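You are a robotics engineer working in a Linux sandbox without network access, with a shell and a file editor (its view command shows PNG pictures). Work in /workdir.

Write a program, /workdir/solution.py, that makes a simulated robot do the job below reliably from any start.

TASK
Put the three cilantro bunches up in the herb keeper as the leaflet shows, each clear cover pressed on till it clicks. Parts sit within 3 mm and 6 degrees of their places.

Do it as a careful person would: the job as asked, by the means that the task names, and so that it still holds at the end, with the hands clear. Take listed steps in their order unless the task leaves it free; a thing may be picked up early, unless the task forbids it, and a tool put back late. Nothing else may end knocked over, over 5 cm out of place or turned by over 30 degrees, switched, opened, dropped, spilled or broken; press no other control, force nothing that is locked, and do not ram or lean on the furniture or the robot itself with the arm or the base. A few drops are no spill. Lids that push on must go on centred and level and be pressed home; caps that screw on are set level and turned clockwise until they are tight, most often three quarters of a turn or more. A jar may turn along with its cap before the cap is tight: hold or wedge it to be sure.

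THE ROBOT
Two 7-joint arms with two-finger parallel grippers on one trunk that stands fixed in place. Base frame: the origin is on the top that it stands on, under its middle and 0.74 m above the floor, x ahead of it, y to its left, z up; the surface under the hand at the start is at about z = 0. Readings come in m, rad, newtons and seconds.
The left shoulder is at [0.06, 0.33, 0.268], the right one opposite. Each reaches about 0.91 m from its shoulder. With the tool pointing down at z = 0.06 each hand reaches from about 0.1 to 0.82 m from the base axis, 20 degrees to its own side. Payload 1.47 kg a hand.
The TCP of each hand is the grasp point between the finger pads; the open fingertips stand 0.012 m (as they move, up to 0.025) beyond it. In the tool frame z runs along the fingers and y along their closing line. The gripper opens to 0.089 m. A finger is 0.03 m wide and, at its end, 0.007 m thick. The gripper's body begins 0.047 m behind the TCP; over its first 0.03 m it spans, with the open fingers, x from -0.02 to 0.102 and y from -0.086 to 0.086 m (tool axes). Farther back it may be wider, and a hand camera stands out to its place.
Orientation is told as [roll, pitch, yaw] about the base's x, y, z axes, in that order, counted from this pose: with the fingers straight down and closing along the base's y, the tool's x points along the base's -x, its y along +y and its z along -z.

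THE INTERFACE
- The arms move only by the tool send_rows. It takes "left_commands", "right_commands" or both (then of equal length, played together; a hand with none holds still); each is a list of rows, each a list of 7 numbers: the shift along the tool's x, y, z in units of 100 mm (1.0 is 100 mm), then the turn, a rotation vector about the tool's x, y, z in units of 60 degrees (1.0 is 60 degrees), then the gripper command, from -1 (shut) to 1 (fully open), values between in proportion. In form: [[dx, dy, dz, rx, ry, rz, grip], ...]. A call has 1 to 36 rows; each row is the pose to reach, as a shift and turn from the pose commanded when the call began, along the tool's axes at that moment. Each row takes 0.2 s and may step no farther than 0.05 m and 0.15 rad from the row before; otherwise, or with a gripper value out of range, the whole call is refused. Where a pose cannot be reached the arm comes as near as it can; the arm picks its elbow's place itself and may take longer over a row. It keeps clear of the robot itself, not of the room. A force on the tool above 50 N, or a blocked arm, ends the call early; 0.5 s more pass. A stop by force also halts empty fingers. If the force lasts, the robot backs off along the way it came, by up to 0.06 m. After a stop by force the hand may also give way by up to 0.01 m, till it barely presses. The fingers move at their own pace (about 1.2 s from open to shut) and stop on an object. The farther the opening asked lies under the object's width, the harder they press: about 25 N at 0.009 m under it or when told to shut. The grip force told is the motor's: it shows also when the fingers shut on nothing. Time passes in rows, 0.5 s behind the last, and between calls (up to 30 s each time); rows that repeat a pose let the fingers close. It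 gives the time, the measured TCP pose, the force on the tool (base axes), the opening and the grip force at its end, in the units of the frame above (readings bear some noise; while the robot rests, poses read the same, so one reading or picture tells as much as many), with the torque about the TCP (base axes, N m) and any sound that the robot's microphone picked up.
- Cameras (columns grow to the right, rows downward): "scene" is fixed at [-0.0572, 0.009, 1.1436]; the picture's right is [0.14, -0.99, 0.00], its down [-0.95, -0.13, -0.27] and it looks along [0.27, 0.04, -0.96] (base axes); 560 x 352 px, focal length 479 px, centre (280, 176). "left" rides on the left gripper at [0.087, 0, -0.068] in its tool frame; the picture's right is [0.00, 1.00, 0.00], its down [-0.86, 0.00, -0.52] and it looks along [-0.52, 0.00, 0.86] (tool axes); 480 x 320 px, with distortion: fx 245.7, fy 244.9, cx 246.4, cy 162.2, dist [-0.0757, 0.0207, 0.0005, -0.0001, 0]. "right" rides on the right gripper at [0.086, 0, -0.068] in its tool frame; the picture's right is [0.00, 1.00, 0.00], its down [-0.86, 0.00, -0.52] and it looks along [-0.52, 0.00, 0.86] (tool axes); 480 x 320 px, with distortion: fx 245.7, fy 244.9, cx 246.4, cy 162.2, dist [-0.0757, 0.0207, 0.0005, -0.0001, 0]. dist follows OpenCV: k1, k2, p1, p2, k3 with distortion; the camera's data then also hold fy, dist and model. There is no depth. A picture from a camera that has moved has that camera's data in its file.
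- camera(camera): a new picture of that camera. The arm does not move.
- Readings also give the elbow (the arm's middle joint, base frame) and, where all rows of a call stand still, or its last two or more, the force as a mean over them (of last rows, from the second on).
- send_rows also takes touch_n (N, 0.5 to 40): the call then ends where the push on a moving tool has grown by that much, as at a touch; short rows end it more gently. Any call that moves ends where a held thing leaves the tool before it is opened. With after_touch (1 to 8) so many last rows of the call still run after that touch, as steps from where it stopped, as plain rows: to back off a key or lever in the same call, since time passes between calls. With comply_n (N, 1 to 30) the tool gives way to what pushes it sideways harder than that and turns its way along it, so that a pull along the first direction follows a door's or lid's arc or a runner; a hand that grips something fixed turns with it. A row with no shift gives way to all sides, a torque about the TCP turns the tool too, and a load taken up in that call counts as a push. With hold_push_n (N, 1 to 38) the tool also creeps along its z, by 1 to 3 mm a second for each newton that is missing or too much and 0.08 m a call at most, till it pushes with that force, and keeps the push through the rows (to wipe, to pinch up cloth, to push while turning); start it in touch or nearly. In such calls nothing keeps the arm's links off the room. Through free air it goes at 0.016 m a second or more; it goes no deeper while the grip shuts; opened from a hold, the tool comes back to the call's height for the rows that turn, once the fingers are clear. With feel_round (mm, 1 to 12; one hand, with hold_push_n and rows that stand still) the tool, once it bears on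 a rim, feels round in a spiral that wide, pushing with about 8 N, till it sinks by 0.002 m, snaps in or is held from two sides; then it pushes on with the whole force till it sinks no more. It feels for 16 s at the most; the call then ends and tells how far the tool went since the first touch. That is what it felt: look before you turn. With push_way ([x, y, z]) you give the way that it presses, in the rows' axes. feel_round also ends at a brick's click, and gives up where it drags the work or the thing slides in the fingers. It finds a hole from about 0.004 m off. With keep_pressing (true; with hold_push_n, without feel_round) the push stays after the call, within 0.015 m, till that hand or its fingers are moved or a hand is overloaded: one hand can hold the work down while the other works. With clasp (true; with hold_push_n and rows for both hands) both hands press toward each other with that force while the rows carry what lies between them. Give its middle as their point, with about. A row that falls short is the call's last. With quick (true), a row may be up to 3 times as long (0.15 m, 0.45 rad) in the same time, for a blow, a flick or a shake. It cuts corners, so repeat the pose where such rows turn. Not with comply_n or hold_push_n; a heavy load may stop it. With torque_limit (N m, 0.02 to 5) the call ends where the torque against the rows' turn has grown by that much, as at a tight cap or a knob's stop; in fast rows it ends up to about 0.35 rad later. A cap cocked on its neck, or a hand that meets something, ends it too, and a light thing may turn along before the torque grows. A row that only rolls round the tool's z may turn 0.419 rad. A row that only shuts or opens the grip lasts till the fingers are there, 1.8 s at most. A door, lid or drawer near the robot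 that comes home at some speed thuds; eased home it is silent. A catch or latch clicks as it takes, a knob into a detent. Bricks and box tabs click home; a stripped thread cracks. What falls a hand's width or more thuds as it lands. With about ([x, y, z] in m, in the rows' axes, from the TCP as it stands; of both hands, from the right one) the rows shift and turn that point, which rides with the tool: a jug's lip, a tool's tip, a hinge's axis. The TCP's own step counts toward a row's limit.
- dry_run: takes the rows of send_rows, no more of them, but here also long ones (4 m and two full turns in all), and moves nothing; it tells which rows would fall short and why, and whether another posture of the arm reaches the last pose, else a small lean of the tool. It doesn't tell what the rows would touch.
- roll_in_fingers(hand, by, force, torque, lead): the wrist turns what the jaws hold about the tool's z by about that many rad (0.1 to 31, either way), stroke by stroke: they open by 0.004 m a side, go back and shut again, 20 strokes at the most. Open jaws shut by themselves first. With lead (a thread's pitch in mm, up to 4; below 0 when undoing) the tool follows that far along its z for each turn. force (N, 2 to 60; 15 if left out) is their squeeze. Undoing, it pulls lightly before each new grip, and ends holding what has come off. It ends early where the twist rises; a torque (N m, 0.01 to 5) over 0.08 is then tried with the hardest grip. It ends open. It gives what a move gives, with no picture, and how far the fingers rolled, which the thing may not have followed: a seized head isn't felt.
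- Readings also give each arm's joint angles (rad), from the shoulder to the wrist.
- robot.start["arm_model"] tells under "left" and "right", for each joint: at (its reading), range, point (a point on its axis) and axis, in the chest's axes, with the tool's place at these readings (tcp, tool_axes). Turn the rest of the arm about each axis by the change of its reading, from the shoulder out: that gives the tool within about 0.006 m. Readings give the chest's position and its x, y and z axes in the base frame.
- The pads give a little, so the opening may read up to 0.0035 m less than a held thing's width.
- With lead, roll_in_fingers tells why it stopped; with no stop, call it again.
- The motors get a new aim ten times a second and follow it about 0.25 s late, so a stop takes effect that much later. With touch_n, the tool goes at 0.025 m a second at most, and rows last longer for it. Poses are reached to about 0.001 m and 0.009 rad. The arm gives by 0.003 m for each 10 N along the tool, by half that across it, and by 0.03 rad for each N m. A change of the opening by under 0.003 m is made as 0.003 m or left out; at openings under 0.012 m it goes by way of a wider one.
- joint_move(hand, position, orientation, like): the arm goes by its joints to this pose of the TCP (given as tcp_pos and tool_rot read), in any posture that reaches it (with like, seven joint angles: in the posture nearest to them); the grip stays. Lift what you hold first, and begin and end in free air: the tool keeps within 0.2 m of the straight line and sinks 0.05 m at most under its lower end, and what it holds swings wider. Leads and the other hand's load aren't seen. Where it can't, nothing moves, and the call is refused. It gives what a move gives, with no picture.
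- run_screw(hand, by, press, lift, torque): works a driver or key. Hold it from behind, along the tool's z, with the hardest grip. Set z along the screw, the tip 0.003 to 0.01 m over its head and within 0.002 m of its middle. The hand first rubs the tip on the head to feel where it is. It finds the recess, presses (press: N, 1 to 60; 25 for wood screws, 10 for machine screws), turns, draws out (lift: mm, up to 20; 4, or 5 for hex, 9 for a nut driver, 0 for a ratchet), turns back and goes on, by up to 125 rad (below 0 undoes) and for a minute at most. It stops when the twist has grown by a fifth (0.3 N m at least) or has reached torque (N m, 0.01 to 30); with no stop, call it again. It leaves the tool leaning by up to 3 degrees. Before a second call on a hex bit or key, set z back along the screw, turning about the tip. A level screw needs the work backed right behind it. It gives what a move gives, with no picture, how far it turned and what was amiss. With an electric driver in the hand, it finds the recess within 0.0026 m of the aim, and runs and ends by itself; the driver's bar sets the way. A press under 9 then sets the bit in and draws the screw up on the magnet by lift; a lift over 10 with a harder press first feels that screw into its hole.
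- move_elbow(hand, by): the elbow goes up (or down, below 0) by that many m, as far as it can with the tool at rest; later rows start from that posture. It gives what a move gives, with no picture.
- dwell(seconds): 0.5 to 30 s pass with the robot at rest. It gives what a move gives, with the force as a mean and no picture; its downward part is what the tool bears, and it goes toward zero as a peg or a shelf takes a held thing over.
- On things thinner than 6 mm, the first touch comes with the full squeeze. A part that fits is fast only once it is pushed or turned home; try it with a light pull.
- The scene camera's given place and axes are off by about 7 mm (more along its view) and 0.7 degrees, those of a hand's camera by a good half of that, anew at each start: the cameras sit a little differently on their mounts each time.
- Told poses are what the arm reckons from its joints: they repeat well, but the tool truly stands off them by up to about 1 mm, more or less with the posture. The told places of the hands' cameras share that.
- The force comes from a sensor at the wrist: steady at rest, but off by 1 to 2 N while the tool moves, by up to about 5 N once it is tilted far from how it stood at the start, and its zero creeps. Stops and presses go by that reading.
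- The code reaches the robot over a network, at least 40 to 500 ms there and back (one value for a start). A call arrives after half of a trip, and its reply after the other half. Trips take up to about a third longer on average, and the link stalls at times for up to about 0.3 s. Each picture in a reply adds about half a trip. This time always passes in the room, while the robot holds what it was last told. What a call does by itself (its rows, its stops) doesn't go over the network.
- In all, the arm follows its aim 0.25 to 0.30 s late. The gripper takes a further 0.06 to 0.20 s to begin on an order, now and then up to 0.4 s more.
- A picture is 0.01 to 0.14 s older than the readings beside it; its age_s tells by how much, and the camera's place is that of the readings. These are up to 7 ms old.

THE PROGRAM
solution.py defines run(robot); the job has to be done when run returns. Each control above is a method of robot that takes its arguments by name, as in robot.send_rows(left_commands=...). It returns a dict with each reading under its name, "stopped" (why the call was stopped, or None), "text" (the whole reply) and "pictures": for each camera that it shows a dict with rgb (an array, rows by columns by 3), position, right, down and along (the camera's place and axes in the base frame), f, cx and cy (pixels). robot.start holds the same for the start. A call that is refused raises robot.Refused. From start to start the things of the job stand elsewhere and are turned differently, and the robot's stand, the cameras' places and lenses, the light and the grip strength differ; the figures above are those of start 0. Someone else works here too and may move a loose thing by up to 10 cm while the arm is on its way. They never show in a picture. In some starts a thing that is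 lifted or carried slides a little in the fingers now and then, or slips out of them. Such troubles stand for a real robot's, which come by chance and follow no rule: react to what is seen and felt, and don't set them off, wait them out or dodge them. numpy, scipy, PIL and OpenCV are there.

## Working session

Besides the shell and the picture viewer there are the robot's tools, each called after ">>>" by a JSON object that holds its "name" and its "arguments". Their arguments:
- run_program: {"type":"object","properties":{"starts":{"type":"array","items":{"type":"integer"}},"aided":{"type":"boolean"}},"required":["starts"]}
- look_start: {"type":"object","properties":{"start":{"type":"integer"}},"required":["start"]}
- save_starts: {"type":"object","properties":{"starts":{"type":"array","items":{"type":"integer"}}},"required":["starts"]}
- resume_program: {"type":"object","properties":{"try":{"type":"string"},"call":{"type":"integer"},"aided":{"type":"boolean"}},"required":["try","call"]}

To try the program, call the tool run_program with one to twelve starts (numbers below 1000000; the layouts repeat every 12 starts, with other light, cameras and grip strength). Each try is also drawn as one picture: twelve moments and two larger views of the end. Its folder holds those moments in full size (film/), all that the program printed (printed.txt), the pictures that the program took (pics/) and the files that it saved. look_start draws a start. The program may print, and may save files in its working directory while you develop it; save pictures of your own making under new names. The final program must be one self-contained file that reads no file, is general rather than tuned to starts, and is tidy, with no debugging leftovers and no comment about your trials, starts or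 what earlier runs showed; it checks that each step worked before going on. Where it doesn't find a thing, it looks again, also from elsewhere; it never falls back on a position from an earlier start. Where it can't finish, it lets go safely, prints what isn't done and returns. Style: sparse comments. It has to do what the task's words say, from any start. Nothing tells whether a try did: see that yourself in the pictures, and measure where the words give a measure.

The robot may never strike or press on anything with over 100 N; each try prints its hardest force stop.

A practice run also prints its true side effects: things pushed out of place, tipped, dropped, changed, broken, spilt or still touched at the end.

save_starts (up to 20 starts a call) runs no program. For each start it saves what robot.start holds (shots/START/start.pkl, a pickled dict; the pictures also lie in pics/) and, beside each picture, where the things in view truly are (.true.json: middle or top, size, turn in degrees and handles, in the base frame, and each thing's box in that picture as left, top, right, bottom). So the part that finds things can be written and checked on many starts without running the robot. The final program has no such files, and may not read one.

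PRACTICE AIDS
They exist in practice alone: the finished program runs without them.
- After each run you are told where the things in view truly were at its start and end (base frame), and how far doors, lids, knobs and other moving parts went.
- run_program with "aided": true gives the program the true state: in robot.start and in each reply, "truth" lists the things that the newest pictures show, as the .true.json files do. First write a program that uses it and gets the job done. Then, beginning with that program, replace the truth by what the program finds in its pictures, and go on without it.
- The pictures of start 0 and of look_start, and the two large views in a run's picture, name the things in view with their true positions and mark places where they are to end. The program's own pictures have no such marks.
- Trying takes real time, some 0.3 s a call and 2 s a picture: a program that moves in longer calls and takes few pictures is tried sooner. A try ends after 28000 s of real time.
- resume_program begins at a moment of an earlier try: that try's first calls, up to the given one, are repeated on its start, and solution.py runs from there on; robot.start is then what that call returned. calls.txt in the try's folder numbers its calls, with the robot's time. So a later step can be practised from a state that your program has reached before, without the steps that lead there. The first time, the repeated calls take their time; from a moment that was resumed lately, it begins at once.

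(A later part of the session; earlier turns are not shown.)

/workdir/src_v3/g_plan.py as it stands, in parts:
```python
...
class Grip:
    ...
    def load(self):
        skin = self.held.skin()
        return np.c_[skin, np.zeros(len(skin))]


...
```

```bash
cd /workdir && cat src/g_plan.py dev_tail.py trace.py dev.py sim.py
```

```text
# ---------------------------------------------------------------- planning grasps

CLUTTER_TOP = 0.135  # no loose part reaches higher
ROLLS = np.radians(np.arange(0, 360, 10))


class Grip:
    """A part as it sits between the fingers, in the tool frame."""

    def __init__(self, held, width, cost=0.0):
        self.held, self.width, self.cost = held, width, cost

    def tool_poses(self, part, rolls):
        R = frame_about(part.axis) @ rot_z(rolls) @ frame_about(self.held.axis, Y).T
        return part.centre - R @ self.held.centre, R

    def nearest_pose(self, part, R):
        """The tool pose for having the part there that is turned least from R."""
        R = swing(R @ self.held.axis, part.axis) @ R
        return part.centre - R @ self.held.centre, R

    def part(self, p, R):
        return Part(self.held.kind, p + R @ self.held.centre, R @ self.held.axis)

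    def drop(self, top):
        """How far above its seat the part has to be let go for the fingers to stay above top."""
        kind = self.held.kind
        fingers = hand_balls(self.width, True)
        fingers = fingers[clearance(self.held.rods(), fingers[:, None, :3], fingers[:, 3:]) < 0.012]
        reach = ((fingers[:, :3] - self.held.centre) @ self.held.axis - fingers[:, 3]).min()
        return max(top + 0.002 - kind.seat - reach, 0) if kind in (HOLDER, BUNCH) else 0.0

    def load(self):
        skin = self.held.skin()
        return np.c_[skin, np.zeros(len(skin))]


def list_grips(kind):
    """Grips that leave the hand clear of the part, the surest first. Lean is the tool's angle to the part's axis."""
    grips = []
    for rank, (height, width) in enumerate(kind.holds):
        hand = hand_balls(width + 0.004, fine=True)
        for lean in np.radians([0] + [way * a for a in (15, 30, 45, 55, 65, 75, 90, 105, 120, 135) for way in (1, -1)]):
            axis = np.array([np.sin(lean), 0, -np.cos(lean)])
            for depth in (0.017, 0.012, 0.008, 0.005):
                held = Part(kind, (finger_tip(width) - depth) * Z - height * axis, axis)
                margin = np.where(hand[:, 2] > -0.02, 0.0, 0.005)
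                if clearance(held.rods(), hand[:, :3], hand[:, 3] + margin) > 0:
                    cost = 0.3 * rank + 0.7 * (abs(lean) - kind.lean) ** 2 + (0.017 - depth) ** 2 * 8000
                    cost += 0.25 * (lean > 0.6)  # the camera would not see the lower end
                    grips.append(Grip(held, width, cost))
    return sorted(grips, key=lambda grip: grip.cost)


def near(obstacles, point, reach):
    return [obstacle for obstacle in obstacles if obstacle.distance(point[None])[0] < reach]


def hand_gaps(obstacles, p, R, balls):
    """Clearance of the hand; its body, which is known less well than the fingers, is taken to be larger."""
    return clearance(obstacles, tool_points(p, R, balls), balls[:, 3] + np.where(balls[:, 2] < -0.04, 0.004, 0))


def straight(a, b):
    return np.linspace(a, b, int(norm(b - a) / 0.035) + 2)[1:]


def tightness(gap, wanted):
    return np.maximum(1 - gap / wanted, 0) ** 2


def lowest(p, R, balls):
    return (tool_points(p, R, balls)[..., 2] - balls[:, 3]).min(-1)


def best_postures(arm, space, R, stops):
    """Postures at the first stop from which the tool can go straight through the others, and their costs."""
    first = all_postures(arm.side, stops[0], R, 36)
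    gap = np.minimum(space.gaps(first)[0], 0.05) if len(first) else np.zeros(0)
    cost = 0.12 * norm(first - arm.q) + 0.1 * np.abs(first[:, 1] - 0.2) + tightness(gap, 0.05)
    keep = np.argsort(cost + 99 * (gap < 0.012))[:min(24, (gap >= 0.012).sum())]
    first, gap, q = first[keep], gap[keep], first[keep]
    for p in np.vstack([straight(a, b) for a, b in zip(stops, stops[1:])] + [np.zeros((0, 3))]):
        if not len(q):
            break
        after = follow(arm.side, q, p, R)
        keep = within_limits(after, 0.15) & (np.abs(after - q).max(-1) < 0.35)
        first, q = first[keep], after[keep]
        gap = np.minimum(gap[keep], space.gaps(q)[0]) if len(q) else gap[keep]
    first, gap = first[gap > 0.01], gap[gap > 0.01]
    cost = 0.12 * norm(first - arm.q) + 1.5 * tightness(gap, 0.045) + tightness(np.abs(np.sin(first[:, 5])), 0.3)
    return first[np.argsort(cost)], np.sort(cost)


class Approach:
    """The tool, turned as R, goes from start to p and on to end; postures are those that the arm may start in."""

    def __init__(self, cost, postures, R, start, p, end, opening):
        self.cost, self.postures, self.R, self.opening = cost, postures, R, opening
        self.start, self.p, self.end = start, p, end


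def passes(obstacles, a, b, R, balls):
    return hand_gaps(obstacles, np.linspace(a, b, int(norm(b - a) / 0.012) + 2), R, balls).min() > 0.0005


def back_off(obstacles, p, R, balls):
    """A place behind p on the tool's axis, above all loose parts if that can be."""
    needed = (CLUTTER_TOP - lowest(p, R, balls)) / max(-R[2, 2], 0.3)
    for length in np.unique(np.clip([needed, 0.7 * needed, 0], 0.06, 0.15))[::-1]:
        start = p - length * R[:, 2]
        if hand_gaps(obstacles, start, R, balls) > 0.006 and passes(obstacles, p, start, R, balls):
            return start
    return None


class Moves:
    """The ways for an arm to have a part at some pose in some grip: one for each roll about the part's axis."""

    def __init__(self, arm, others, part, grip):
        self.arm, self.others, self.part, self.grip = arm, others, part, grip
        self.close_by = near(others, part.centre, 0.35)
        p, R = grip.tool_poses(part, ROLLS)
        usable = (R[:, 2, 2] < 0.05) & (np.abs(R[:, 2, 1]) < 0.6)
        self.p, self.R = p[usable], R[usable]
        self.costs = (0.25 * angle_between(self.R[:, :, 0], arm.R[:, 0]) / np.pi + 0.3 * (1 + self.R[:, 2, 2])
                      + 3 * self.R[:, 2, 1] ** 2)

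    def gaps(self, opening, obstacles):
        gaps, open_ = np.full(len(self.p), -1.0), np.isfinite(self.costs)
        if open_.any():
            gaps[open_] = hand_gaps(obstacles, self.p[open_], self.R[open_], hand_balls(opening, True))
        return gaps

    def bound(self):
        return self.costs.min(initial=np.inf)

    def best(self):
        space = Space(self.arm.side, self.others, hand_balls(0.07))
        best, found = None, 0
        for i in np.argsort(self.costs):
            if not np.isfinite(self.costs[i]) or found == 4 or (best and self.costs[i] + 0.15 >= best.cost):
                break
            reachable = all_postures(self.arm.side, self.p[i], self.R[i], 24)
            stops = len(reachable) and space.gaps(reachable)[0].max() > 0.008 and self.stops(i)
            postures, extra = best_postures(self.arm, space, self.R[i], stops) if stops else ((), ())
            found += len(extra) > 0
            if len(extra) and (best is None or self.costs[i] + extra[0] < best.cost):
                best = Approach(self.costs[i] + extra[0], postures, self.R[i], *stops, self.openings[i])
        return best


class Pick(Moves):
    """Going to a part along the tool's axis and lifting it."""

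    def __init__(self, arm, others, part, grip):
        super().__init__(arm, others, part, grip)
        for p, R in arm.snags:
            self.costs[(norm(self.p - p) < 0.015) & ((self.R * R).sum((1, 2)) > 2.9)] = np.inf
        around = near(self.close_by, part.centre, 0.22)
        shut = self.gaps(grip.width, around)
        self.costs[shut < 0.001] = np.inf
        openings = np.minimum(grip.width + np.array([0.024, 0.016, 0.010]), FULL_OPENING)
        gaps = np.array([np.minimum(shut, self.gaps(opening, around + part.rods())) for opening in openings])
        costs = np.where(gaps > 0.001, 1.5 * tightness(gaps, 0.009), np.inf)
        self.openings, self.costs = openings[costs.argmin(0)], self.costs + costs.min(0)

    def stops(self, i):
        p, R = self.p[i], self.R[i]
        start = back_off(self.close_by + self.part.rods(), p, R, hand_balls(self.openings[i], True))
        if start is None:
            return None
        balls = np.vstack([hand_balls(self.grip.width, True), self.grip.load() - [0, 0, 0, 0.008]])
        rise = np.clip(CLUTTER_TOP + 0.008 - lowest(p, R, balls), 0.04, 0.15)
        in_the_way = [solid for solid in self.close_by if hand_gaps([solid], p, R, balls) > 0.0005]
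        ways = [Z] + [unit(Z + lean * a) for lean in (0.4, 0.9) for a in (-R[:, 2], *directions([90], 45))]
        for end in [p + length * way for length in (rise, 0.06) for way in ways]:
            if hand_gaps(self.close_by, end, R, balls) > 0.012 and passes(in_the_way, p, end, R, balls):
                return start, p, end
        return None


class Put(Moves):
    """Lowering a held part to its goal from a height of lead above it, and drawing back."""

    def __init__(self, arm, others, goal, grip, lead):
        super().__init__(arm, others, goal, grip)
        self.lead, self.opening = lead, min(grip.width + 0.014, FULL_OPENING)
        self.openings = np.full(len(self.p), self.opening)
        around = near(self.close_by, goal.centre, 0.22)
        gaps = np.minimum(self.gaps(grip.width + 0.003, around), self.gaps(self.opening, around))
        if goal.kind is COVER:  # it starts off centre, over the leaning bunch
            gaps = np.minimum(gaps, hand_gaps(around, self.p + 0.075 * Z, self.R, hand_balls(grip.width)) - 0.008)
        self.costs += np.where(gaps > 0.0005, 1.5 * tightness(gaps, 0.012), np.inf)

    def stops(self, i):
        p, R = self.p[i], self.R[i]
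        start = p + self.lead * Z
        end = back_off(self.close_by + self.part.rods(), p, R, hand_balls(self.opening, True))
        free = end is not None and passes(self.close_by, p, start, R, hand_balls(self.grip.width + 0.003, True))
        return (start, p, end) if free else None


def plan_transfer(arm, part, obstacles, put_for, limit=8.0):
    """The best (cost, grip, pick, put) under a limit for taking a part to a goal; put_for gives a grip's Put."""
    queue = [(grip.cost + 0.5, k, grip, None, None) for k, grip in enumerate(GRIPS[part.kind])]
    best, tried = None, 0
    while queue and queue[0][0] < (best[0] - 0.5 if best else limit) and tried < (5 if best else 30):
        _, k, grip, pick, put = heapq.heappop(queue)
        if pick is None:
            pick = Pick(arm, obstacles, part, grip)
            if pick.bound() < limit:
                put = put_for(grip)
                heapq.heappush(queue, (grip.cost + pick.bound() + put.bound(), k, grip, pick, put))
            continue
        tried += 1
        pick = pick.best()
        put = pick and put.best()
        if put and grip.cost + pick.cost + put.cost < (best[0] if best else limit):
            best = (grip.cost + pick.cost + put.cost, grip, pick, put)
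    return best


GRIPS = {kind: list_grips(kind) for kind in KINDS}




# dev
import pickle,traceback,time
LOGF=open('log.txt','w');SAVED=[];TRUTH=[None];T0=time.process_time()
NAMES={'cup':'keeper cup','stem holder':'stem holder','bunch':'cilantro bunch','cover':'clear cover'}
NT=[0];MAXTROUBLE=4;MAXTIME=1500
class Abort(Exception): pass
def log(*a):
    def f(x):
        if isinstance(x,np.ndarray): return np.round(x,4 if np.abs(x).max(initial=0)<1.0001 else 1).tolist()
        if isinstance(x,(float,np.floating)): return round(float(x),4)
        if isinstance(x,str) and 'tcp_pos' in x: return '|'.join(l for l in x.split('\n') if not l.startswith(('left_','right_','chest','time_s')) and 'joints allow' not in l)
        return x
    print(*map(f,a),file=LOGF,flush=True)
    if a[0]=='TROUBLE':
        NT[0]+=1
        if NT[0]>MAXTROUBLE: raise Abort('troubles')
def report_part(tag,p):
    T=TRUTH[0]
    if not T: return
    m=p.at((p.kind.low+p.kind.high)/2);T=[t for t in T if t['name']==NAMES[p.kind.name]]
    if T:
        t=min(T,key=lambda t:norm(m-t['centre']));log('   TRUE',tag,p.kind.name,t['centre'],'tilt',t['tilt'],'est-true',np.round((m-t['centre'])*1000,1).tolist(),round(np.degrees(angle_between(p.axis,Z)),1))
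def report(scene):
    log('loose',' '.join('%s(%d,%d,%d|%d|%.2f)'%(p.kind.name[:2],*np.round(p.centre*1000),round(np.degrees(angle_between(p.axis,Z))),p.met) for p in scene.loose),'cpu',round(time.process_time()-T0))
SNAPS=[]
def snap():
    j=JOB[0];c=j.scene
    SNAPS.append(dict(q={a.side:a.q for a in j.arms},keeper=c.keeper.pose,eye=c.scene_eye,edges=c.edges,easel=c.easel.pose,boards=[(b.centre,b.R,b.half) for b in c.boards+c.rails],
        loose=[(p.kind.name,p.centre,p.axis) for p in c.loose],slots=[[k.name for k in s] for s in c.slots]));log('  snap',len(SNAPS)-1)
_choose=Job.choose
def _c(s,kind): snap();return _choose(s,kind)
Job.choose=_c
class Spy:
    def __init__(s,r): s.r=r;s.n=0;s.hard='';s.old={}
    def __getattr__(s,k):
        f=getattr(s.r,k)
        if k in('start','Refused'): return f
        def g(**a):
            r=f(**a);s.n+=1
            if r.get('time_s',0)>MAXTIME: raise Abort('time')
            if r.get('truth'):
                TRUTH[0]=r['truth']['things'] if isinstance(r['truth'],dict) else r['truth']
                for t in TRUTH[0]:
                    c=np.array(t['centre']);old=s.old.get(t['name'],[])
                    if old and min(norm(c-o) for o in old)>.0015 and c[2]<.045 and k!='camera': log('  MOVED call',s.n,k,t['name'],c,t['tilt'])
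                for t in TRUTH[0]: s.old.setdefault(t['name'],[]).append(np.array(t['centre'])) if not any(norm(np.array(t['centre'])-o)<.0015 for o in s.old.get(t['name'],[])) else 0
            if k=='camera':
                A=[x for x in JOB[0].arms if x.side==a['camera']]
                SAVED.append(dict(call=s.n,cam=a['camera'],pic=r['pictures'][a['camera']],truth=TRUTH[0],opening=A[0].opening if A else None,q={x.side:x.q for x in JOB[0].arms},openings={x.side:x.opening for x in JOB[0].arms}));log('  pic',len(SAVED)-1,'call',s.n)
            for l in r.get('text','').split('\n'):
                if l.startswith('heard') or (l.startswith('hardest') and l!=s.hard): log('  NOTE call',s.n,l)
                if l.startswith('hardest'): s.hard=l
            if r.get('stopped') and 'as was asked' not in r['stopped']: log('  STOP call',s.n,k,r['stopped'],r['left_joint angles'],r['right_joint angles'])
            return r
        return g
JOB=[None];_init=Job.__init__;_run=run
def _i(s,robot): _init(s,robot);JOB[0]=s
Job.__init__=_i
def run(robot):
    try: _run(Spy(robot))
    except Exception: log(traceback.format_exc());print('EXC',traceback.format_exc().splitlines()[-1])
    finally:
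        j=JOB[0];log('end cpu',time.process_time()-T0,'t',max(a.reply['time_s'] for a in j.arms))
        pickle.dump(dict(shots=SAVED,snaps=SNAPS,lens={a.side:dict(a.lens.__dict__) for a in j.arms},start=robot.start['pictures'],keeper=j.scene and j.scene.keeper.pose),open('shots.pkl','wb'))
import pickle,sys,numpy as np,re
for run in sys.argv[2:]:
    D=pickle.load(open(f'runs/{run}/shots.pkl','rb'));print('==',run)
    ev=[];lastpic=-1
    for l in open(f'runs/{run}/log.txt'):
        m=re.match(r'  pic (\d+)',l)
        if m: lastpic=int(m[1])
        if l.startswith('take') and ('bunch' in l or 'cover' in l): ev.append((lastpic+.5,l[:70].strip()))
    last={}
    for i,x in enumerate(D['shots']):
        for t in x['truth'] or []:
            if t['name']==sys.argv[1]:
                c=np.array(t['centre']);k=t.get('id') or t.get('label')
                near=[k for k,v in last.items() if np.linalg.norm(v[0]-c)<.003]
                if near: last[near[0]]=(last[near[0]][0],i)
                elif c[2]<.1: last[len(last)]=(c,i);ev.append((i,f'   new {c} tilt {t["tilt"]}'))
    for k,(c,i) in last.items(): ev.append((i+.1,f'   last {c}'))
    for i,e in sorted(ev): print(i,e)
import sys,time,pickle,glob,json
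for f in sorted(glob.glob('src/*.py')): exec(compile(open(f).read(),f,'exec'))
np.set_printoptions(precision=4,suppress=True,linewidth=170)
from mont import mont
VERB=[True]
def log(*a):
    if VERB[0]: print(*[np.round(x,4).tolist() if isinstance(x,np.ndarray) else round(float(x),4) if isinstance(x,(float,np.floating)) else x for x in a])
report=report_part=lambda *a:None
def things(r):
    T=r['truth'];return T['things'] if isinstance(T,dict) else T
def load(s,run='007'):
    S=pickle.load(open(f'runs/{run}_start{s}/shots.pkl','rb'));st=pickle.load(open(f'shots/{s}/start.pkl','rb'))
    L={c:Arm(type('R',(),{'start':st}),c).lens for c in SIDES};sc=st['pictures']['scene'];L['scene']=Lens(sc)
    pose,q=find_keeper(View(sc,L['scene']),[.35,0],[.15,.2],np.radians([-3,0,3]));pose,q=find_keeper(View(S[0]['pic'],L['right']),pose,[.04,.04],pose[2]+np.radians([-4,-2,0,2,4]));K=Keeper(pose)
    for c in ('right','left'): calibrate(K,L[c],[x['pic'] for x in S if x['cam']==c and x['tag']=='cal'])
    for x in S:
        x['view']=View(x['pic'],L[x['cam']])
        if x['cam']!='scene': x['view'].hide_fingers(.0888)
    return S,K,L
def draw(v,pts,centre=None,half=60,K=4,img=None):
    im=np.clip((v.rgb if img is None else img)*1.3,0,255).astype(np.uint8)[...,::-1]
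    if centre is None: o=np.zeros(2);im=cv2.resize(im,None,fx=K,fy=K,interpolation=cv2.INTER_CUBIC)
    else:
        o=np.round(v.project(centre))-half;im=cv2.resize(cv2.getRectSubPix(np.ascontiguousarray(im),(2*half+1,2*half+1),tuple(map(float,o+half))),None,fx=K,fy=K,interpolation=cv2.INTER_CUBIC)
    for u in (v.project(pts)-o+.5)*K-.5 if len(pts) else []:
        cv2.circle(im,tuple(np.round(np.clip(u,-1e4,1e4)).astype(int).tolist()),1,(255,0,255),-1)
    return im
KN={k.name:k for k in KINDS}
def fake_arm(side,q,opening=.06):
    a=Arm.__new__(Arm);a.side=side;a.outward=1 if side=='left' else -1;a.q=np.array(q);a.p,a.R=tool_pose(side,a.q);a.opening=opening;a.grip=None;a.snags=[];a.asked=opening;a.reply={'time_s':0};st=pickle.load(open('shots/0/start.pkl','rb'));a.lens=Arm(type('R',(),{'start':st}),side).lens;return a
def restore(s):
    j=Job.__new__(Job);j.left,j.right=j.arms=[fake_arm(c,s['q'][c]) for c in SIDES]
    sc=j.scene=Scene.__new__(Scene);sc.keeper=Keeper(s['keeper']);sc.scene_eye=np.array(s['eye']);sc.edges=s['edges']
    e=sc.easel=Easel.__new__(Easel);e.pose=np.array(s['easel']);e.margin=.004
    B=[Box(*b) for b in s['boards']];sc.boards,sc.rails=B[:2],B[2:];sc.clicked=set();sc.loose=[Part(KN[n],np.array(c),np.array(a)) for n,c,a in s['loose']]
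    sc.slots=[[KN[n] for n in k] for k in s['slots']];sc.standing={}
    j.round,j.doubted,j.sweeps=0,None,0
    for a in j.arms:
        def jl(q,a=a): a.q=q;a.p,a.R=tool_pose(a.side,q);return True
        def so(o,a=a): a.opening=a.asked=o
        a.joint_line=jl;a.set_opening=so
    return j
def load_run(run):
    D=pickle.load(open(f'runs/{run}/shots.pkl','rb'));L={}
    for c,d in D['lens'].items(): L[c]=Lens.__new__(Lens);L[c].__dict__.update(d)
    def view(i):
        x=D['shots'][i];return View(x['pic'],L[x['cam']]).hide_fingers(x['opening'])
    return D,L,view
exec(open('dev.py').read())
def slide(arm,p,R=None):
    R=arm.R if R is None else R
    for x in straight(arm.p,p):
        arm.q=follow(arm.side,arm.q,x,R);assert np.isfinite(arm.q).all()
    arm.p,arm.R=tool_pose(arm.side,arm.q)
def fake(j):
    def take(arm,part,grip,pick):
        arm.set_opening(pick.opening)
        if not j.travel(arm,pick.postures): raise Trouble('no way to pick')
        slide(arm,pick.p);arm.grip=grip;arm.set_opening(grip.width);j.scene.loose.remove(part);slide(arm,pick.end)
        print('  take',arm.side,part.kind.name,part.centre.round(2),'grip %.2f pick %.2f'%(grip.cost,pick.cost),grip.held.axis.round(2),end=' ')
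    def put_up(arm,slot,put):
        j.park(j.other(arm))
        if not j.travel(arm,put.postures): raise Trouble('no way to put')
        w=j.post_watcher(arm,put);slide(arm,put.p);j.scene.slots[slot].append(arm.grip.held.kind);arm.grip=None;arm.set_opening(put.opening);slide(arm,put.end)
        print('slot',slot,'put %.2f'%put.cost,put.R[:,2].round(2),'' if w else 'NO WATCHER',end=' ')
    def lay_down(arm,places):
        for place in places:
            put=Put(arm,j.obstacles(arm),place,arm.grip,.11).best()
            if put and j.travel(arm,put.postures):
                slide(arm,put.p);arm.grip=None;arm.set_opening(put.opening);slide(arm,put.end);j.scene.loose.append(place);print('LAY',place.centre.round(2),place.axis.round(1),end=' ');return
        raise Trouble('no place')
    j.take,j.put_up,j.lay_down,j.look_closely=take,put_up,lay_down,lambda k:None
    return j
def play(snap):
    j=fake(restore(snap));VERB[0]=False
    for kind in KINDS:
        for _ in range(6):
            if not j.scene.open_slots(kind): break
            t=time.time()
            try: j.bring(kind)
            except Trouble as e: print('TROUBLE',e);return j
            print('%.0fs'%(time.time()-t),flush=True)
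    return j
if __name__=='__main__':
    for run in sys.argv[1:]:
        print(run);play(load_run(run)[0]['snaps'][0])
```

```bash
cd /workdir && ls runs | tail -30 && ls runs/019_start9 | head -20 && ls shots shots/9 shots/9/pics && cat e5.py
```

```text
007_start8
008_start1
008_start5
009_start1
010_start1
011_start1
012_start1
013_start1
014_start1
015_start1
015_start2
015_start5
015_start7
016_start1
017_start1
018_start1
019_start0
019_start10
019_start11
019_start3
019_start4
019_start6
019_start8
019_start9
020_start4
020_start9
021_start9
022_start11
022_start4
022_start9
calls.txt
film
film.png
log.txt
pics
printed.txt
shots.pkl
solution.py
shots:
0
1
10
11
2
3
4
5
6
7
8
9

shots/9:
pics
start.pkl

shots/9/pics:
000_left.json
000_left.png
000_left.true.json
000_right.json
000_right.png
000_right.true.json
000_scene.json
000_scene.png
000_scene.true.json
def show(tag,r): log(tag,round(r['time_s'],2),r['right_contact_force'][2],[(np.round(np.array(t['centre'])*1000).astype(int).tolist(),t['turn'] if 'turn' in t else t.get('yaw')) for t in TRUTH[0] if t['name'] in('clear cover',)])
def work(self):
    self.first_look();a=self.right;self.park(self.left);self.park(a);self.robot.camera(camera='scene')
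    B=[t for t in TRUTH[0] if t['name']=='cilantro bunch'];y=np.mean([t['centre'][1] for t in B]);x=np.mean([t['centre'][0] for t in B])
    p=np.array([x-.02,y+.0375,.01+finger_tip(0)])
    a.set_opening(0);self.travel_to_any(a,[(p+.16*Z,R@DOWN) for R in rot_z(np.radians([0,180]))])
    self.robot.camera(camera='right')
    a.move(p+.01*Z,step=.02);show('above',a.reply)
    a.move(p-.004*Z,step=.0005,touch_n=1.5);show('touch',a.reply)
    a.send(np.zeros((3,6)),hold_push_n=10,keep_pressing=True);show('push',a.reply)
    for _ in range(5): show('  ',self.robot.dwell(seconds=.5))
    a.aim=(a.p,a.R);a.move(p+.03*Z);show('off',a.reply)
    for _ in range(2): show('  ',self.robot.dwell(seconds=2))
    a.move(p+.01*Z,step=.02);a.move(p-.004*Z,step=.0005,touch_n=3);show('touch',a.reply)
    for _ in range(2): show('  ',self.robot.dwell(seconds=1))
    a.aim=(a.p,a.R);a.move(p+.03*Z);show('off',a.reply)
    raise Abort('ok')
Job.work=work
```

>>> {"name": "look_start", "arguments": {"start": 9}}

```text
time_s: 0.0
left_tcp_pos: [0.4088, 0.2789, 0.2571]
left_tool_rot: [0.0, 0.0, 0.0]
left_contact_force: [0.0, 0.0, 0.0]
left_torque: [0.0, 0.0, 0.0]
left_opening: 0.0889
left_grasp_force: 0.1
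left_joint angles: [0.99, -0.569, -0.702, 2.346, -0.372, 1.271, -2.656]
left_elbow: [0.0201, 0.4518, 0.537]
right_tcp_pos: [0.5111, -0.0915, 0.2661]
right_tool_rot: [0.0, 0.0, 0.0]
right_contact_force: [0.0, 0.0, 0.0]
right_torque: [0.0, 0.0, 0.0]
right_opening: 0.0889
right_grasp_force: 0.1
right_joint angles: [0.12, 0.122, 0.389, 1.794, -0.049, 1.234, -2.618]
right_elbow: [0.141, -0.2998, 0.5531]
chest position: [0.0002, -0.0001, 0.2679]
chest axes: [[1.0, -0.0002, 0.0], [0.0002, 1.0, 0.0], [0.0, 0.0, 1.0]]
pictures: runs/023_start9/pics/000_scene.png, runs/023_start9/pics/000_right.png, runs/023_start9/pics/000_left.png
```

View /workdir/runs/023_start9/pics/000_scene.png

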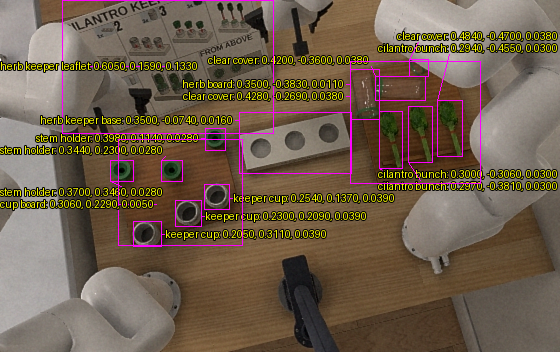

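```bash
cd /workdir && cat runs/022_start9/log.txt | cut -c1-220 | tail -25; cat runs/022_start4/log.txt | cut -c1-220 | tail -16; python3 -c "
import json
for s in range(12):
    T=json.load(open(f'shots/{s}/pics/000_scene.true.json'))
    T=T['things'] if isinstance(T,dict) else T
    print(s,[(t['name'][:5],[round(v*1000) for v in t.get('centre',t.get('top',[]))],t.get('tilt'),t.get('yaw')) for t in T if 'cover' in t['name'] or 'board' in t['name']])
"
```

```text
   24.2 10.7 [([428, -272, 38], -97.0), ([416, -358, 37], 164.0), ([1187, -330, 28], 11.0)]
  MOVED call 13 dwell clear cover [1.3, -0.3, 0.0] 90
   25.5 10.7 [([428, -272, 38], -97.0), ([416, -358, 37], 164.0), ([1270, -313, 28], -169.0)]
  MOVED call 14 dwell clear cover [1.3, -0.3, 0.0] 90
   26.6 10.7 [([428, -272, 38], -97.0), ([416, -358, 37], 164.0), ([1307, -306, 28], -169.0)]
  MOVED call 15 send_rows clear cover [1.3, -0.3, 0.0] 90
off 27.8 0.2 [([428, -272, 38], -97.0), ([416, -358, 38], 164.0), ([1311, -305, 28], -169.0)]
   30.5 0.2 [([428, -272, 38], -97.0), ([416, -358, 38], 164.0), ([1311, -305, 28], -169.0)]
   33.1 0.3 [([428, -272, 38], -97.0), ([416, -358, 38], 164.0), ([1311, -305, 28], -169.0)]
touch 38.8 0.3 [([428, -272, 38], -97.0), ([416, -358, 37], 164.0), ([1311, -305, 28], -169.0)]
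   40.5 0.3 [([428, -272, 38], -97.0), ([416, -358, 37], 164.0), ([1311, -305, 28], -169.0)]
   42.2 0.3 [([428, -272, 38], -97.0), ([416, -358, 37], 164.0), ([1311, -305, 28], -169.0)]
off 43.3 -0.2 [([428, -272, 38], -97.0), ([416, -358, 38], 164.0), ([1311, -305, 28], -169.0)]
Traceback (most recent call last):
  File "solution.py", line 1926, in run
    try: _run(Spy(robot))
         ~~~~^^^^^^^^^^^^
  File "solution.py", line 1860, in run
    job.work()
    ~~~~~~~~^^
  File "solution.py", line 1947, in work
    raise Abort('ok')
<run_path>.Abort: ok

end cpu 2.2872 t 43.3
touch 34.5 0.6 [([407, -255, 38], 101.0), ([443, -375, 38], -161.0), ([489, -483, 37], -38.0)]
   36.2 0.2 [([407, -255, 38], 101.0), ([443, -375, 38], -161.0), ([489, -483, 37], -38.0)]
   37.7 0.4 [([407, -255, 38], 101.0), ([443, -375, 38], -161.0), ([489, -483, 37], -38.0)]
off 38.7 0.0 [([407, -255, 38], 101.0), ([443, -375, 38], -161.0), ([489, -483, 37], -38.0)]
Traceback (most recent call last):
  File "solution.py", line 1926, in run
    try: _run(Spy(robot))
         ~~~~^^^^^^^^^^^^
  File "solution.py", line 1860, in run
    job.work()
    ~~~~~~~~^^
  File "solution.py", line 1947, in work
    raise Abort('ok')
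<run_path>.Abort: ok

end cpu 1.9714 t 38.7
0 [('clear', [399, -80, 28], 90, -125.0), ('clear', [388, -171, 38], 90, -177.0), ('clear', [371, -371, 38], 90, -159.0), ('cup b', [265, 326, 5], 0, -90.0)]
1 [('clear', [408, -287, 38], 90, 163.0), ('clear', [450, -164, 28], 90, 89.0), ('clear', [448, -503, 37], 89, 177.0), ('cup b', [315, 213, 5], 0, -93.0), ('herb ', [353, -373, 11], 0, -90.0)]
2 [('clear', [413, -120, 28], 90, 47.0), ('clear', [428, -314, 38], 90, 169.0), ('clear', [422, -418, 38], 90, 62.0), ('cup b', [265, 276, 5], 0, -90.0)]
3 [('clear', [250, -175, 28], 90, 46.0), ('clear', [446, -231, 37], 89, 145.0), ('clear', [421, -461, 38], 90, -54.0), ('cup b', [319, 237, 5], 0, -94.0), ('herb ', [345, -364, 11], 0, -90.0)]
4 [('clear', [413, -286, 38], 90, 57.0), ('clear', [469, -366, 38], 90, -166.0), ('clear', [484, -480, 38], 90, -43.0), ('cup b', [315, 226, 5], 0, -90.0), ('herb ', [344, -381, 11], 0, -85.0)]
5 [('clear', [200, -191, 33], 84, 149.0), ('clear', [416, -170, 28], 90, -62.0), ('clear', [382, -509, 35], 99, -134.0), ('cup b', [268, 228, 5], 0, -87.0)]
6 [('clear', [458, -285, 38], 90, -169.0), ('clear', [480, -410, 38], 90, 173.0), ('clear', [416, -479, 38], 90, 39.0), ('cup b', [315, 226, 5], 0, -90.0)]
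7 [('clear', [483, -216, 28], 90, 158.0), ('clear', [447, -377, 66], 0, -98.0), ('clear', [435, -466, 66], 0, -98.0), ('cup b', [315, 226, 5], 0, -90.0), ('herb ', [344, -363, 11], 0, -98.0)]
8 [('clear', [496, -140, 28], 90, 52.0), ('clear', [432, -352, 38], 90, 166.0), ('clear', [450, -454, 66], 0, -90.0), ('cup b', [309, 222, 5], 0, -93.0)]
9 [('clear', [428, -269, 38], 90, -7.0), ('clear', [420, -360, 38], 90, -109.0), ('clear', [484, -470, 38], 90, -32.0), ('cup b', [306, 229, 5], 0, -88.0), ('herb ', [350, -383, 11], 0, -92.0)]
10 [('clear', [465, -233, 38], 90, -177.0), ('clear', [478, -391, 38], 90, -139.0), ('clear', [470, -478, 38], 90, 48.0), ('cup b', [311, 216, 5], 0, -89.0)]
11 [('clear', [465, -262, 38], 90, 147.0), ('clear', [438, -382, 38], 90, -174.0), ('clear', [472, -479, 38], 90, -45.0), ('cup b', [319, 229, 5], 0, -91.0), ('herb ', [345, -364, 11], 0, -90.0)]
```

```bash
cd /workdir && sed -n 150,215p runs/019_start11/log.txt | grep -v "^travel\|  pic\|identify" | cut -c1-230; echo ......; sed -n 505,560p runs/019_start11/log.txt | grep -v "^travel\|  pic\|identify\|^confirm" | cut -c1-200
```

```text
put 0 0.814 [0.3536, -0.6124, -0.7071] [-0.3536, 0.6124, -0.7071]
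watcher [-0.3035, -0.854, 0.4226] 0.23 across 0.7594 sight 0.0159 behind 1.0
held fits 0.3797 0.3785 [0.0761, -0.0425, 0.1949] 0.3248
hold [0.0, 0.0, 1.9] 7.0956
   TRUE held cup [0.348, 0.01, 0.107] tilt 5 est-true [1.9, 0.9, 0.2] 7.3
put 0 0.4947 [0.2641, -0.7433, -0.6146] [-0.2175, 0.5749, -0.7888]
watcher [-0.5226, -0.7404, 0.4226] 0.23 across 0.8188 sight 0.0139 behind 1.0
held fits 0.3611 0.3111 [0.2, 1.3, -0.6] 0.2647
hold [0.0, 0.0, 0.0] 0.0
   TRUE held cup [0.348, 0.01, 0.105] tilt 9 est-true [1.9, 0.7, 1.0] 0.2
base from here [0.1733, 0.6841, -0.9889, 0.5427] 0.6075
down [1.5, 0.9, 16.7] [2.0, -0.2, 0.8]
  STOP call 142 send_rows stopped in row 3 (left hand): it sank and bears again, or is held from two sides; the commanded pose is now the measured one [1.63, 0.07, -0.937, 2.693, 2.293, 0.618, 0.459] [1.719, -0.536, -0.567, 2.721,
push 8 {'feel_round': 4} [0.3495, 0.0243, 0.0682] [0.3, -0.4, 1.0] the left tool went since the first touch: [0.0008, 0.004, -0.0115]|stopped in row 3 (left hand): it sank and bears again, or is held from two sides; the commanded 
down again [2.4, 4.1, 4.8] [0.1, -0.9, 1.1]
   TRUE put cup [0.351, 0.014, 0.047] tilt 10 est-true [-1.7, -4.7, -3.8] 1.1
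seated cup 0.3086 0.0786 [-0.0007, -0.0012, 0.0002] [0.012, 0.0143, 0.9998]
TROUBLE the cup is not seen in its place [0.35, 0.0105, 0.043]
base from here [0.5, 1.5, 3.0, -0.2] 0.8262
   TRUE put cup [0.351, 0.014, 0.047] tilt 10 est-true [-0.1, -3.2, -3.5] 1.8
seated cup 0.3792 0.027 [0.0009, 0.0003, 0.0005] [0.0226, -0.022, 0.9995]
   TRUE put cup [0.35, -0.074, 0.043] tilt 0 est-true [0.8, 1.0, 0.1] 0.2
seated cup 0.6629 0.0395 [0.0008, 0.0015, 0.0001] [-0.0032, 0.002, 1.0]
   TRUE put cup [0.351, -0.158, 0.043] tilt 0 est-true [-0.2, 0.1, 0.3] 0.4
seated cup 0.6417 0.1346 [0.001, 0.0016, 0.0003] [0.0068, 0.0016, 1.0]
slots [0, 1, 1]
confirm stem holder [0.3887, 0.1094, 0.0276] [0.0142, 0.0003, 0.9999] 3 met 0.7742 0.6891
loose st(345,294,28|0|0.83) st(373,376,24|22|0.73) bu(281,-365,31|90|0.66) bu(281,-290,30|90|0.68) bu(280,-440,30|90|0.67) co(442,-521,38|90|0.74) co(437,-330,38|89|0.78) co(494,-218,38|90|0.57) st(389,109,28|1|0.77) cpu 32
confirm stem holder [0.3881, 0.1076, 0.029] [0.0104, -0.005, 0.9999] 3 met 0.821 0.7795
loose st(345,294,28|0|0.83) st(373,376,24|22|0.73) bu(281,-365,31|90|0.66) bu(281,-290,30|90|0.68) bu(280,-440,30|90|0.67) co(442,-521,38|90|0.74) co(437,-330,38|89|0.78) co(494,-218,38|90|0.57) st(388,108,29|1|0.82) cpu 33
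confirm stem holder [0.3879, 0.1077, 0.0287] [0.0102, -0.0037, 0.9999] 3 met 0.8732 0.854
loose st(345,294,28|0|0.83) st(373,376,24|22|0.73) bu(281,-365,31|90|0.66) bu(281,-290,30|90|0.68) bu(280,-440,30|90|0.67) co(442,-521,38|90|0.74) co(437,-330,38|89|0.78) co(494,-218,38|90|0.57) st(388,108,29|1|0.87) cpu 34
......
loose co(494,-218,38|90|0.67) st(388,108,29|0|0.80) co(442,-521,38|91|0.70) bu(284,-290,31|88|0.71) co(437,-330,38|89|0.70) st(344,294,29|0|0.85) st(373,375,25|23|0.79) bu(283,-440,28|92|0.83) bu(283,
loose co(494,-218,38|90|0.67) st(388,108,29|0|0.80) bu(284,-290,31|88|0.71) st(344,294,29|0|0.85) st(373,375,25|23|0.79) bu(283,-440,28|92|0.83) bu(283,-364,28|92|0.81) co(441,-522,37|89|0.73) co(437,
loose co(494,-218,38|90|0.67) st(388,108,29|0|0.80) bu(284,-290,31|88|0.71) st(344,294,29|0|0.85) st(373,375,25|23|0.79) bu(283,-440,28|92|0.83) bu(283,-364,28|92|0.81) co(441,-522,37|89|0.73) co(437,
TROUBLE no cup is in sight None
base from here [0.8, 0.9, 2.1, -0.1] 0.7897
   TRUE put cup [0.351, 0.014, 0.047] tilt 10 est-true [-2.3, -1.4, -2.5] 0.9
seated cup 0.4041 0.0726 [-0.0013, 0.002, 0.0015] [0.015, -0.0037, 0.9999]
   TRUE put cup [0.35, -0.074, 0.043] tilt 0 est-true [1.1, 0.7, 0.9] 0.1
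seated cup 0.6847 0.0682 [0.0012, 0.0012, 0.0009] [-0.0013, -0.0006, 1.0]
   TRUE put cup [0.351, -0.158, 0.043] tilt 0 est-true [0.5, -0.1, 0.7] 0.1
seated cup 0.6501 0.1969 [0.0016, 0.0014, 0.0007] [-0.0007, 0.0019, 1.0]
slots [1, 1, 1]
loose co(494,-218,38|90|0.67) st(344,294,29|0|0.85) st(373,375,25|23|0.79) bu(283,-440,28|92|0.83) bu(283,-364,28|92|0.81) co(441,-522,37|89|0.73) co(437,-330,38|89|0.73) st(389,108,28|1|0.87) bu(284,
```

```bash
cd /workdir && for s in 0 3 4 6 8 9 10 11; do echo "== $s"; grep "^take\|TRUE held\|^down\|^base from" runs/019_start$s/log.txt | awk '/^take/{printf "\n%s %s: ",$2,$3} /TRUE held/{sub(/.*est-true/,"");printf "e%s ",$0} /^down/{printf "%s ",$0}' | cut -c1-200; done | grep -v "^$" | head -120
```

```text
== 0
left cup: e [1.0, 0.3, 0.6] 0.3 down [0.1, 0.0, 1.4] [-0.1, -0.1, 0.1] 
left cup: e [-0.4, -0.6, 0.6] 3.3 down [0.0, -0.5, 2.3] [0.6, -1.6, 0.6] 
left cup: e [-0.4, 0.5, 1.4] 1.7 down [0.7, -0.0, 2.3] [-0.3, 0.0, 0.0] 
left stem: e [-0.4, -0.2, 0.2] 0.3 down [-0.4, -0.4, -2.0] [-0.4, 0.1, -0.5] 
left stem: e [-0.7, -0.1, 0.6] 0.5 down [0.3, 0.7, -2.0] [-0.5, 0.0, -0.1] 
left stem: e [-0.6, -0.5, 0.1] 1.1 down [0.3079, -0.3168, -0.4386] [-0.6, -0.1, 1.1] 
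right bunch: e [-0.0, -1.0, 1.1] 1.7 down [-0.8913, 0.2331, -0.4531] [0.0, -0.4, -0.6] 
right bunch: e [0.7, 0.1, -4.6] 0.2 down [-0.5195, -0.0259, -0.0086] [0.3, -0.1, -0.7] 
right bunch: e [-0.6, 0.2, -0.6] 0.2 down [-0.2482, 0.0972, 0.0615] [-0.5, -0.4, -0.1] 
right cover: e [-0.5, 1.2, -0.3] 0.3 down [-0.2, 0.1, 1.1] [-0.4, -0.7, 1.0] 
right cover: 
right cover: e [0.4, 1.2, 0.5] 0.1 down [0.0, 0.4, 2.3] [-0.1, -0.5, 0.5] 
right cover: e [0.2, -0.1, -0.8] 0.4 down [0.5, -0.3, 1.1] [-0.1, -0.2, 1.3] 
== 3
left cup: e [-1.2, 0.3, 1.2] 0.5 down [0.4, 0.1, 1.1] [-0.3, 0.3, 0.3] 
left cup: e [-0.2, 0.5, 0.6] 1.1 e [-0.0, 0.1, 0.6] 0.1 down [-0.2147, 0.0339, 0.8505] [-0.4, -0.2, 0.2] 
left cup: e [-0.6, 0.5, 0.5] 0.3 down [0.5038, 0.1827, 0.7735] [0.0, 0.0, 0.5] 
left stem: e [-0.5, -0.3, 0.7] 0.4 down [0.6, -0.5, -1.5] [-0.1, 0.3, 0.2] 
left stem: e [0.3, 0.4, 1.5] 0.1 down [-0.1, -0.4, -1.6] [0.0, -0.1, 0.2] 
left stem: e [-0.5, 0.4, 1.0] 0.5 down [0.3, -0.3, -1.6] [-0.3, 0.0, 0.3] 
right bunch: 
right bunch: e [-1.3, 2.2, 1.9] 1.2 down [-0.0671, 0.1492, -0.6337] [0.0, 0.2, 0.5] 
right bunch: e [-2.2, 1.9, 1.5] 3.3 down [0.5055, 0.3718, -0.5047] [0.2, 0.4, 0.4] 
right bunch: 
right bunch: e [-1.6, 1.8, 0.6] 0.4 down [0.3974, 0.3719, 0.0615] [0.1, 0.1, 0.5] 
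right cover: 
right cover: e [-0.2, -1.9, -0.6] 1.2 down [0.3, -0.0, 19.1] [-0.1, 0.2, 0.6] down again [2.6, -1.8, 0.9] [-0.3, 0.2, 1.4] 
right cover: e [0.1, -1.2, -0.2] 1.3 down [0.5, 0.4, 1.5] [-0.4, 0.5, 1.3] 
right cover: e [-1.4, -0.5, -0.2] 0.7 down [0.1584, 0.3311, 0.809] [-0.3, 1.0, 1.6] 
== 4
left cup: e [-1.0, 0.0, 1.1] 0.3 down [0.6, -0.6, 1.6] [0.1, 0.5, 0.5] 
left cup: e [-0.3, -0.0, 1.2] 0.3 down [0.3, -0.3, 1.5] [0.0, 0.0, 0.4] 
left cup: e [-0.2, -0.1, 0.7] 0.3 down [0.107, 0.257, 0.7941] [0.2, 0.4, 0.9] 
left stem: e [-0.3, -0.7, 0.5] 0.2 down [0.2, -0.4, -2.2] [0.0, 0.2, 0.1] 
left stem: e [-0.4, -0.2, 0.5] 0.4 down [0.2, -0.4, -2.1] [0.1, 0.0, 0.2] 
left stem: e [0.2, -0.6, 1.1] 0.3 down [-0.1, -0.2, -2.3] [0.0, 0.1, 0.1] 
right bunch: e [0.8, -0.3, 1.1] 0.0 down [0.4156, -0.1777, 0.5615] [2.2, 2.6, -0.3] 
right bunch: e [0.7, -0.5, 1.1] 0.2 down [0.4943, -0.2289, 0.1615] [2.2, 2.6, -0.2] 
right bunch: e [-1.0, 0.4, -0.2] 0.5 down [0.3, 0.9, 35.2] [1.1, 2.3, 1.1] 
right bunch: e [-3.1, 2.0, 1.5] 3.1 down [0.6, 0.2, 39.8] [0.9, 2.9, 0.7] 
right bunch: e [-2.5, 1.2, 0.5] 0.2 down [-0.1068, 0.347, -0.0385] [1.4, 2.6, 0.4] 
right cover: e [-1.0, 1.0, -0.1] 1.5 down [0.4, 0.2, 1.2] [-2.6, -0.4, 0.4] 
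right cover: 
right cover: e [-0.7, -1.0, -0.8] 0.9 down [1.0, 0.6, 1.1] [-0.2, -0.6, -1.3] 
right cover: e [0.1, 0.3, -1.1] 0.2 down [0.2693, 0.0787, 0.6741] [1.2, 2.7, 2.0] 
== 6
left cup: e [1.5, -0.8, 1.0] 0.6 down [0.474, -0.4792, 0.7309] [-0.1, 0.1, 0.8] 
right cup: e [-0.4, -0.2, -0.9] 0.1 down [-0.1436, 0.3253, 0.986] [0.5, 0.1, -0.4] 
left cup: 
left cup: e [0.4, -1.1, 0.5] 1.4 down [0.2, -0.3, 1.1] [-0.2, -0.7, -0.1] 
left stem: e [0.8, -0.2, 1.6] 5.1 down [-0.3, -0.5, -2.3] [0.0, -0.3, -0.4] 
left stem: e [1.2, -1.0, 0.1] 0.4 down [0.4, -0.0, -1.8] [0.2, 0.0, 0.2] 
left stem: e [0.9, -0.4, 1.6] 4.7 down [0.1, 0.2, -2.2] [0.3, -0.4, -0.1] 
right bunch: e [-1.2, 2.4, -0.2] 1.7 down [0.1692, 0.1221, -0.0636] [0.5, -0.1, -0.1] 
right bunch: e [-0.6, 1.3, -0.1] 3.7 down [0.2198, 0.3446, 0.3147] [0.5, 0.0, 0.1] 
right bunch: e [0.6, -1.4, 0.9] 0.1 down [-0.3507, 0.0908, 0.3615] [0.4, 0.3, 0.0] 
right cover: 
right cover: e [-0.2, 0.2, -0.5] 1.6 down [-0.1, 0.2, 1.5] [0.5, -0.5, 1.7] 
right cover: e [-2.1, 0.2, 0.4] 1.3 down [0.2, 0.6, 2.6] [-0.2, -0.4, 1.6] 
right cover: e [0.5, -1.9, -0.4] 1.5 down [0.2, -0.2, 1.6] [0.4, -0.3, 1.1] 
== 8
left cup: e [0.2, -0.3, -0.2] 0.2 down [0.1182, -0.4788, -0.2753] [0.2, 0.7, 2.5] 
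left cup: e [0.3, -0.4, 0.8] 0.5 down [-0.4, -0.4, 16.0] [0.3, -0.2, -0.1] down again [-3.0, -1.9, 1.1] [0.2, 0.6, 1.3] 
left cup: 
left cup: e [1.3, 0.1, 0.9] 0.5 down [0.0862, -0.0593, 0.7902] [0.7, 0.3, 0.5] 
left stem: e [1.1, 0.1, 0.4] 1.8 down [-0.3, 0.1, -2.0] [1.0, 0.3, 0.0] 
left stem: e [1.9, 0.5, 0.1] 0.4 down [-0.3, 0.2, -2.3] [0.8, 0.5, -0.3] 
left stem: e [1.3, -0.3, 0.7] 1.6 down [0.3, -0.6, -1.7] [0.6, 0.5, -0.5] 
right bunch: e [-0.2, 0.1, -0.6] 1.4 down [0.7285, 0.3045, -0.1301] [2.0, -0.4, -0.2] 
right bunch: e [-0.4, 0.7, 3.5] 0.2 down [0.2039, -0.2296, 0.6002] [1.8, -0.1, 0.3] 
right bunch: e [-0.5, 1.2, -0.8] 1.0 down [0.0691, -0.1904, 0.2928] [1.9, -0.3, 0.1] 
right cover: e [3.2, -0.7, 1.1] 1.3 down [0.4, 0.3, 3.0] [0.2, 0.2, 0.4] 
right cover: 
right cover: e [-2.1, 0.1, 0.2] 1.6 down [0.2, 0.6, 2.3] [-1.0, 0.8, 0.7] 
right cover: e [2.2, -1.9, 0.8] 2.4 down [-0.4, -0.1, 2.5] [1.5, -1.0, 1.1] 
== 9
left cup: e [1.1, 0.3, 1.4] 0.2 down [0.2, 0.1, 1.3] [0.3, -0.1, 0.6] 
left cup: e [-0.4, -0.0, 0.2] 1.0 down [-0.3, -0.5, 16.8] [0.0, -0.1, -0.1] down again [1.3, -0.9, -1.0] [-1.7, 2.7, 10.0] 
left cup: e [0.8, -0.3, 1.0] 0.6 down [0.1762, -0.2967, 0.6936] [0.3, 0.2, 0.5] 
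left stem: e [-0.6, 0.4, -0.1] 1.3 down [-0.1, -0.1, -1.6] [0.1, 0.1, 0.0] 
left stem: e [-0.6, 0.5, 0.7] 0.8 down [0.3, 0.0, -1.9] [0.1, 0.3, 0.2] 
left stem: e [-0.5, 0.1, -0.1] 1.4 down [0.2, -0.1, 7.9] [0.1, 0.1, -0.2] down again [0.6, -0.3, -3.4] [-0.2, 1.5, 8.5] 
right bunch: e [-2.2, 2.0, 1.8] 2.4 down [-0.3198, 0.4533, 0.1051] [-0.3, 0.9, -0.8] 
right bunch: e [-2.1, 1.9, 1.1] 1.6 down [-0.0068, 0.4697, -0.4512] [-0.2, 1.2, -0.8] 
right bunch: e [-3.3, 2.1, 0.6] 2.9 down [0.0, -0.4, 17.0] [-0.1, 1.1, -0.5] e [-4.1, 1.4, -0.7] 0.5 down [0.9, 0.5, 14.3] [-0.5, 1.2, 0.9] e [-3.4, 1.5, 0.0] 0.3 down [0.7, 0.1, 14.2] [-0.4, 1.0, 0.6
right bunch: e [-2.5, 0.5, -0.1] 2.3 down [0.3351, 0.1687, 0.1235] [-0.1, 1.5, -0.7] 
right cover: e [-0.7, 1.4, -0.7] 1.0 down [-0.0551, 0.1443, 0.992] [-0.2, -0.3, 1.6] 
right cover: e [-0.5, -0.1, -0.2] 0.5 down [0.4, 0.4, 1.4] [-0.2, 1.3, 0.3] 
right cover: 
== 10
left cup: e [-0.7, 1.9, -0.6] 1.1 down [0.1, 0.0, 15.7] [-0.1, 0.8, 0.5] down again [-0.3, 0.1, -1.0] [0.1, 0.5, 0.9] 
left cup: 
left cup: e [-0.3, -0.5, 1.2] 0.7 down [0.7, -0.3, 1.5] [1.3, 0.8, 1.0] 
left cup: 
left cup: e [-0.8, -0.3, 0.3] 0.5 down [0.5839, -0.3417, 0.6808] [0.9, 1.3, -0.2] 
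left stem: e [0.8, 1.2, 1.0] 0.6 down [-0.2, 0.2, -2.1] [1.1, 0.8, -0.1] 
left stem: e [1.4, 0.8, 0.6] 0.4 down [0.0, -0.5, -2.1] [1.3, 0.6, -0.3] 
left stem: e [0.4, 0.3, 0.6] 0.4 down [0.1, 0.2, -2.4] [0.8, 0.9, -0.6] 
right bunch: e [-1.6, 2.6, 0.9] 2.6 down [0.1288, 0.3801, 0.2722] [1.3, 0.4, 0.3] 
right bunch: e [-0.1, -0.2, 1.3] 1.2 down [-0.2458, 0.429, -0.1512] [1.4, 0.5, 0.5] 
right bunch: e [-0.1, -0.7, 0.6] 1.2 down [0.0397, 0.3262, -0.0274] [1.4, 0.2, 0.3] 
right cover: e [-0.5, 0.3, 0.0] 2.0 down [0.4, 0.3, 2.2] [1.0, 0.1, 2.1] 
right cover: e [-0.4, -0.1, -0.1] 2.5 down [0.1, -0.3, 2.1] [1.9, -0.2, 1.9] 
right cover: e [0.2, -1.2, -0.8] 1.0 down [0.4, 0.1, 19.6] [1.0, 0.5, 1.9] down again [4.6, 0.5, 1.3] [0.4, 0.3, 4.1] 
== 11
left cup: e [-0.6, -0.8, 1.2] 0.7 down [0.0, -0.5, 1.9] [-0.9, -0.7, 1.0] 
left cup: e [-1.0, -1.0, 0.5] 0.8 down [-0.1, -0.2, 3.4] [-0.5, -1.8, -0.9] 
left cup: 
left cup: e [1.9, 0.9, 0.2] 7.3 e [1.9, 0.7, 1.0] 0.2 down [1.5, 0.9, 16.7] [2.0, -0.2, 0.8] down again [2.4, 4.1, 4.8] [0.1, -0.9, 1.1] 
left stem: e [-0.7, -0.0, 0.4] 0.6 down [0.3, 0.0, -1.7] [-0.1, -0.4, -0.3] 
left stem: e [-0.0, 0.6, 0.3] 0.4 down [-0.2, 0.4, -2.3] [-0.3, -0.3, -0.3] 
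left stem: e [0.2, 0.5, 1.4] 0.8 down [-0.1, 0.3, -2.1] [0.3, -0.5, 0.1] 
right bunch: e [-0.9, 1.4, 1.1] 0.6 down [-0.0403, -0.244, 0.1759] [1.7, 1.1, -0.8] 
right bunch: e [-4.2, 2.6, 0.8] 3.3 down [-0.1672, 0.4118, 0.0335] [1.3, 1.0, -1.1] 
right bunch: e [-0.1, 0.5, 0.1] 0.2 down [0.0393, 0.5262, 0.0615] [0.5, 1.8, -0.7] 
right cover: e [2.8, 2.3, 1.1] 4.3 down [0.8, -0.3, 3.2] [0.3, 0.8, 0.2] 
right cover: e [1.0, 0.2, 0.4] 0.4 down [0.4, 0.7, 2.1] [0.7, 1.5, 0.2] 
right cover: e [-1.3, 0.4, 1.4] 2.0 down [0.5, 0.4, 3.4] [1.0, 1.0, 0.3] 
```

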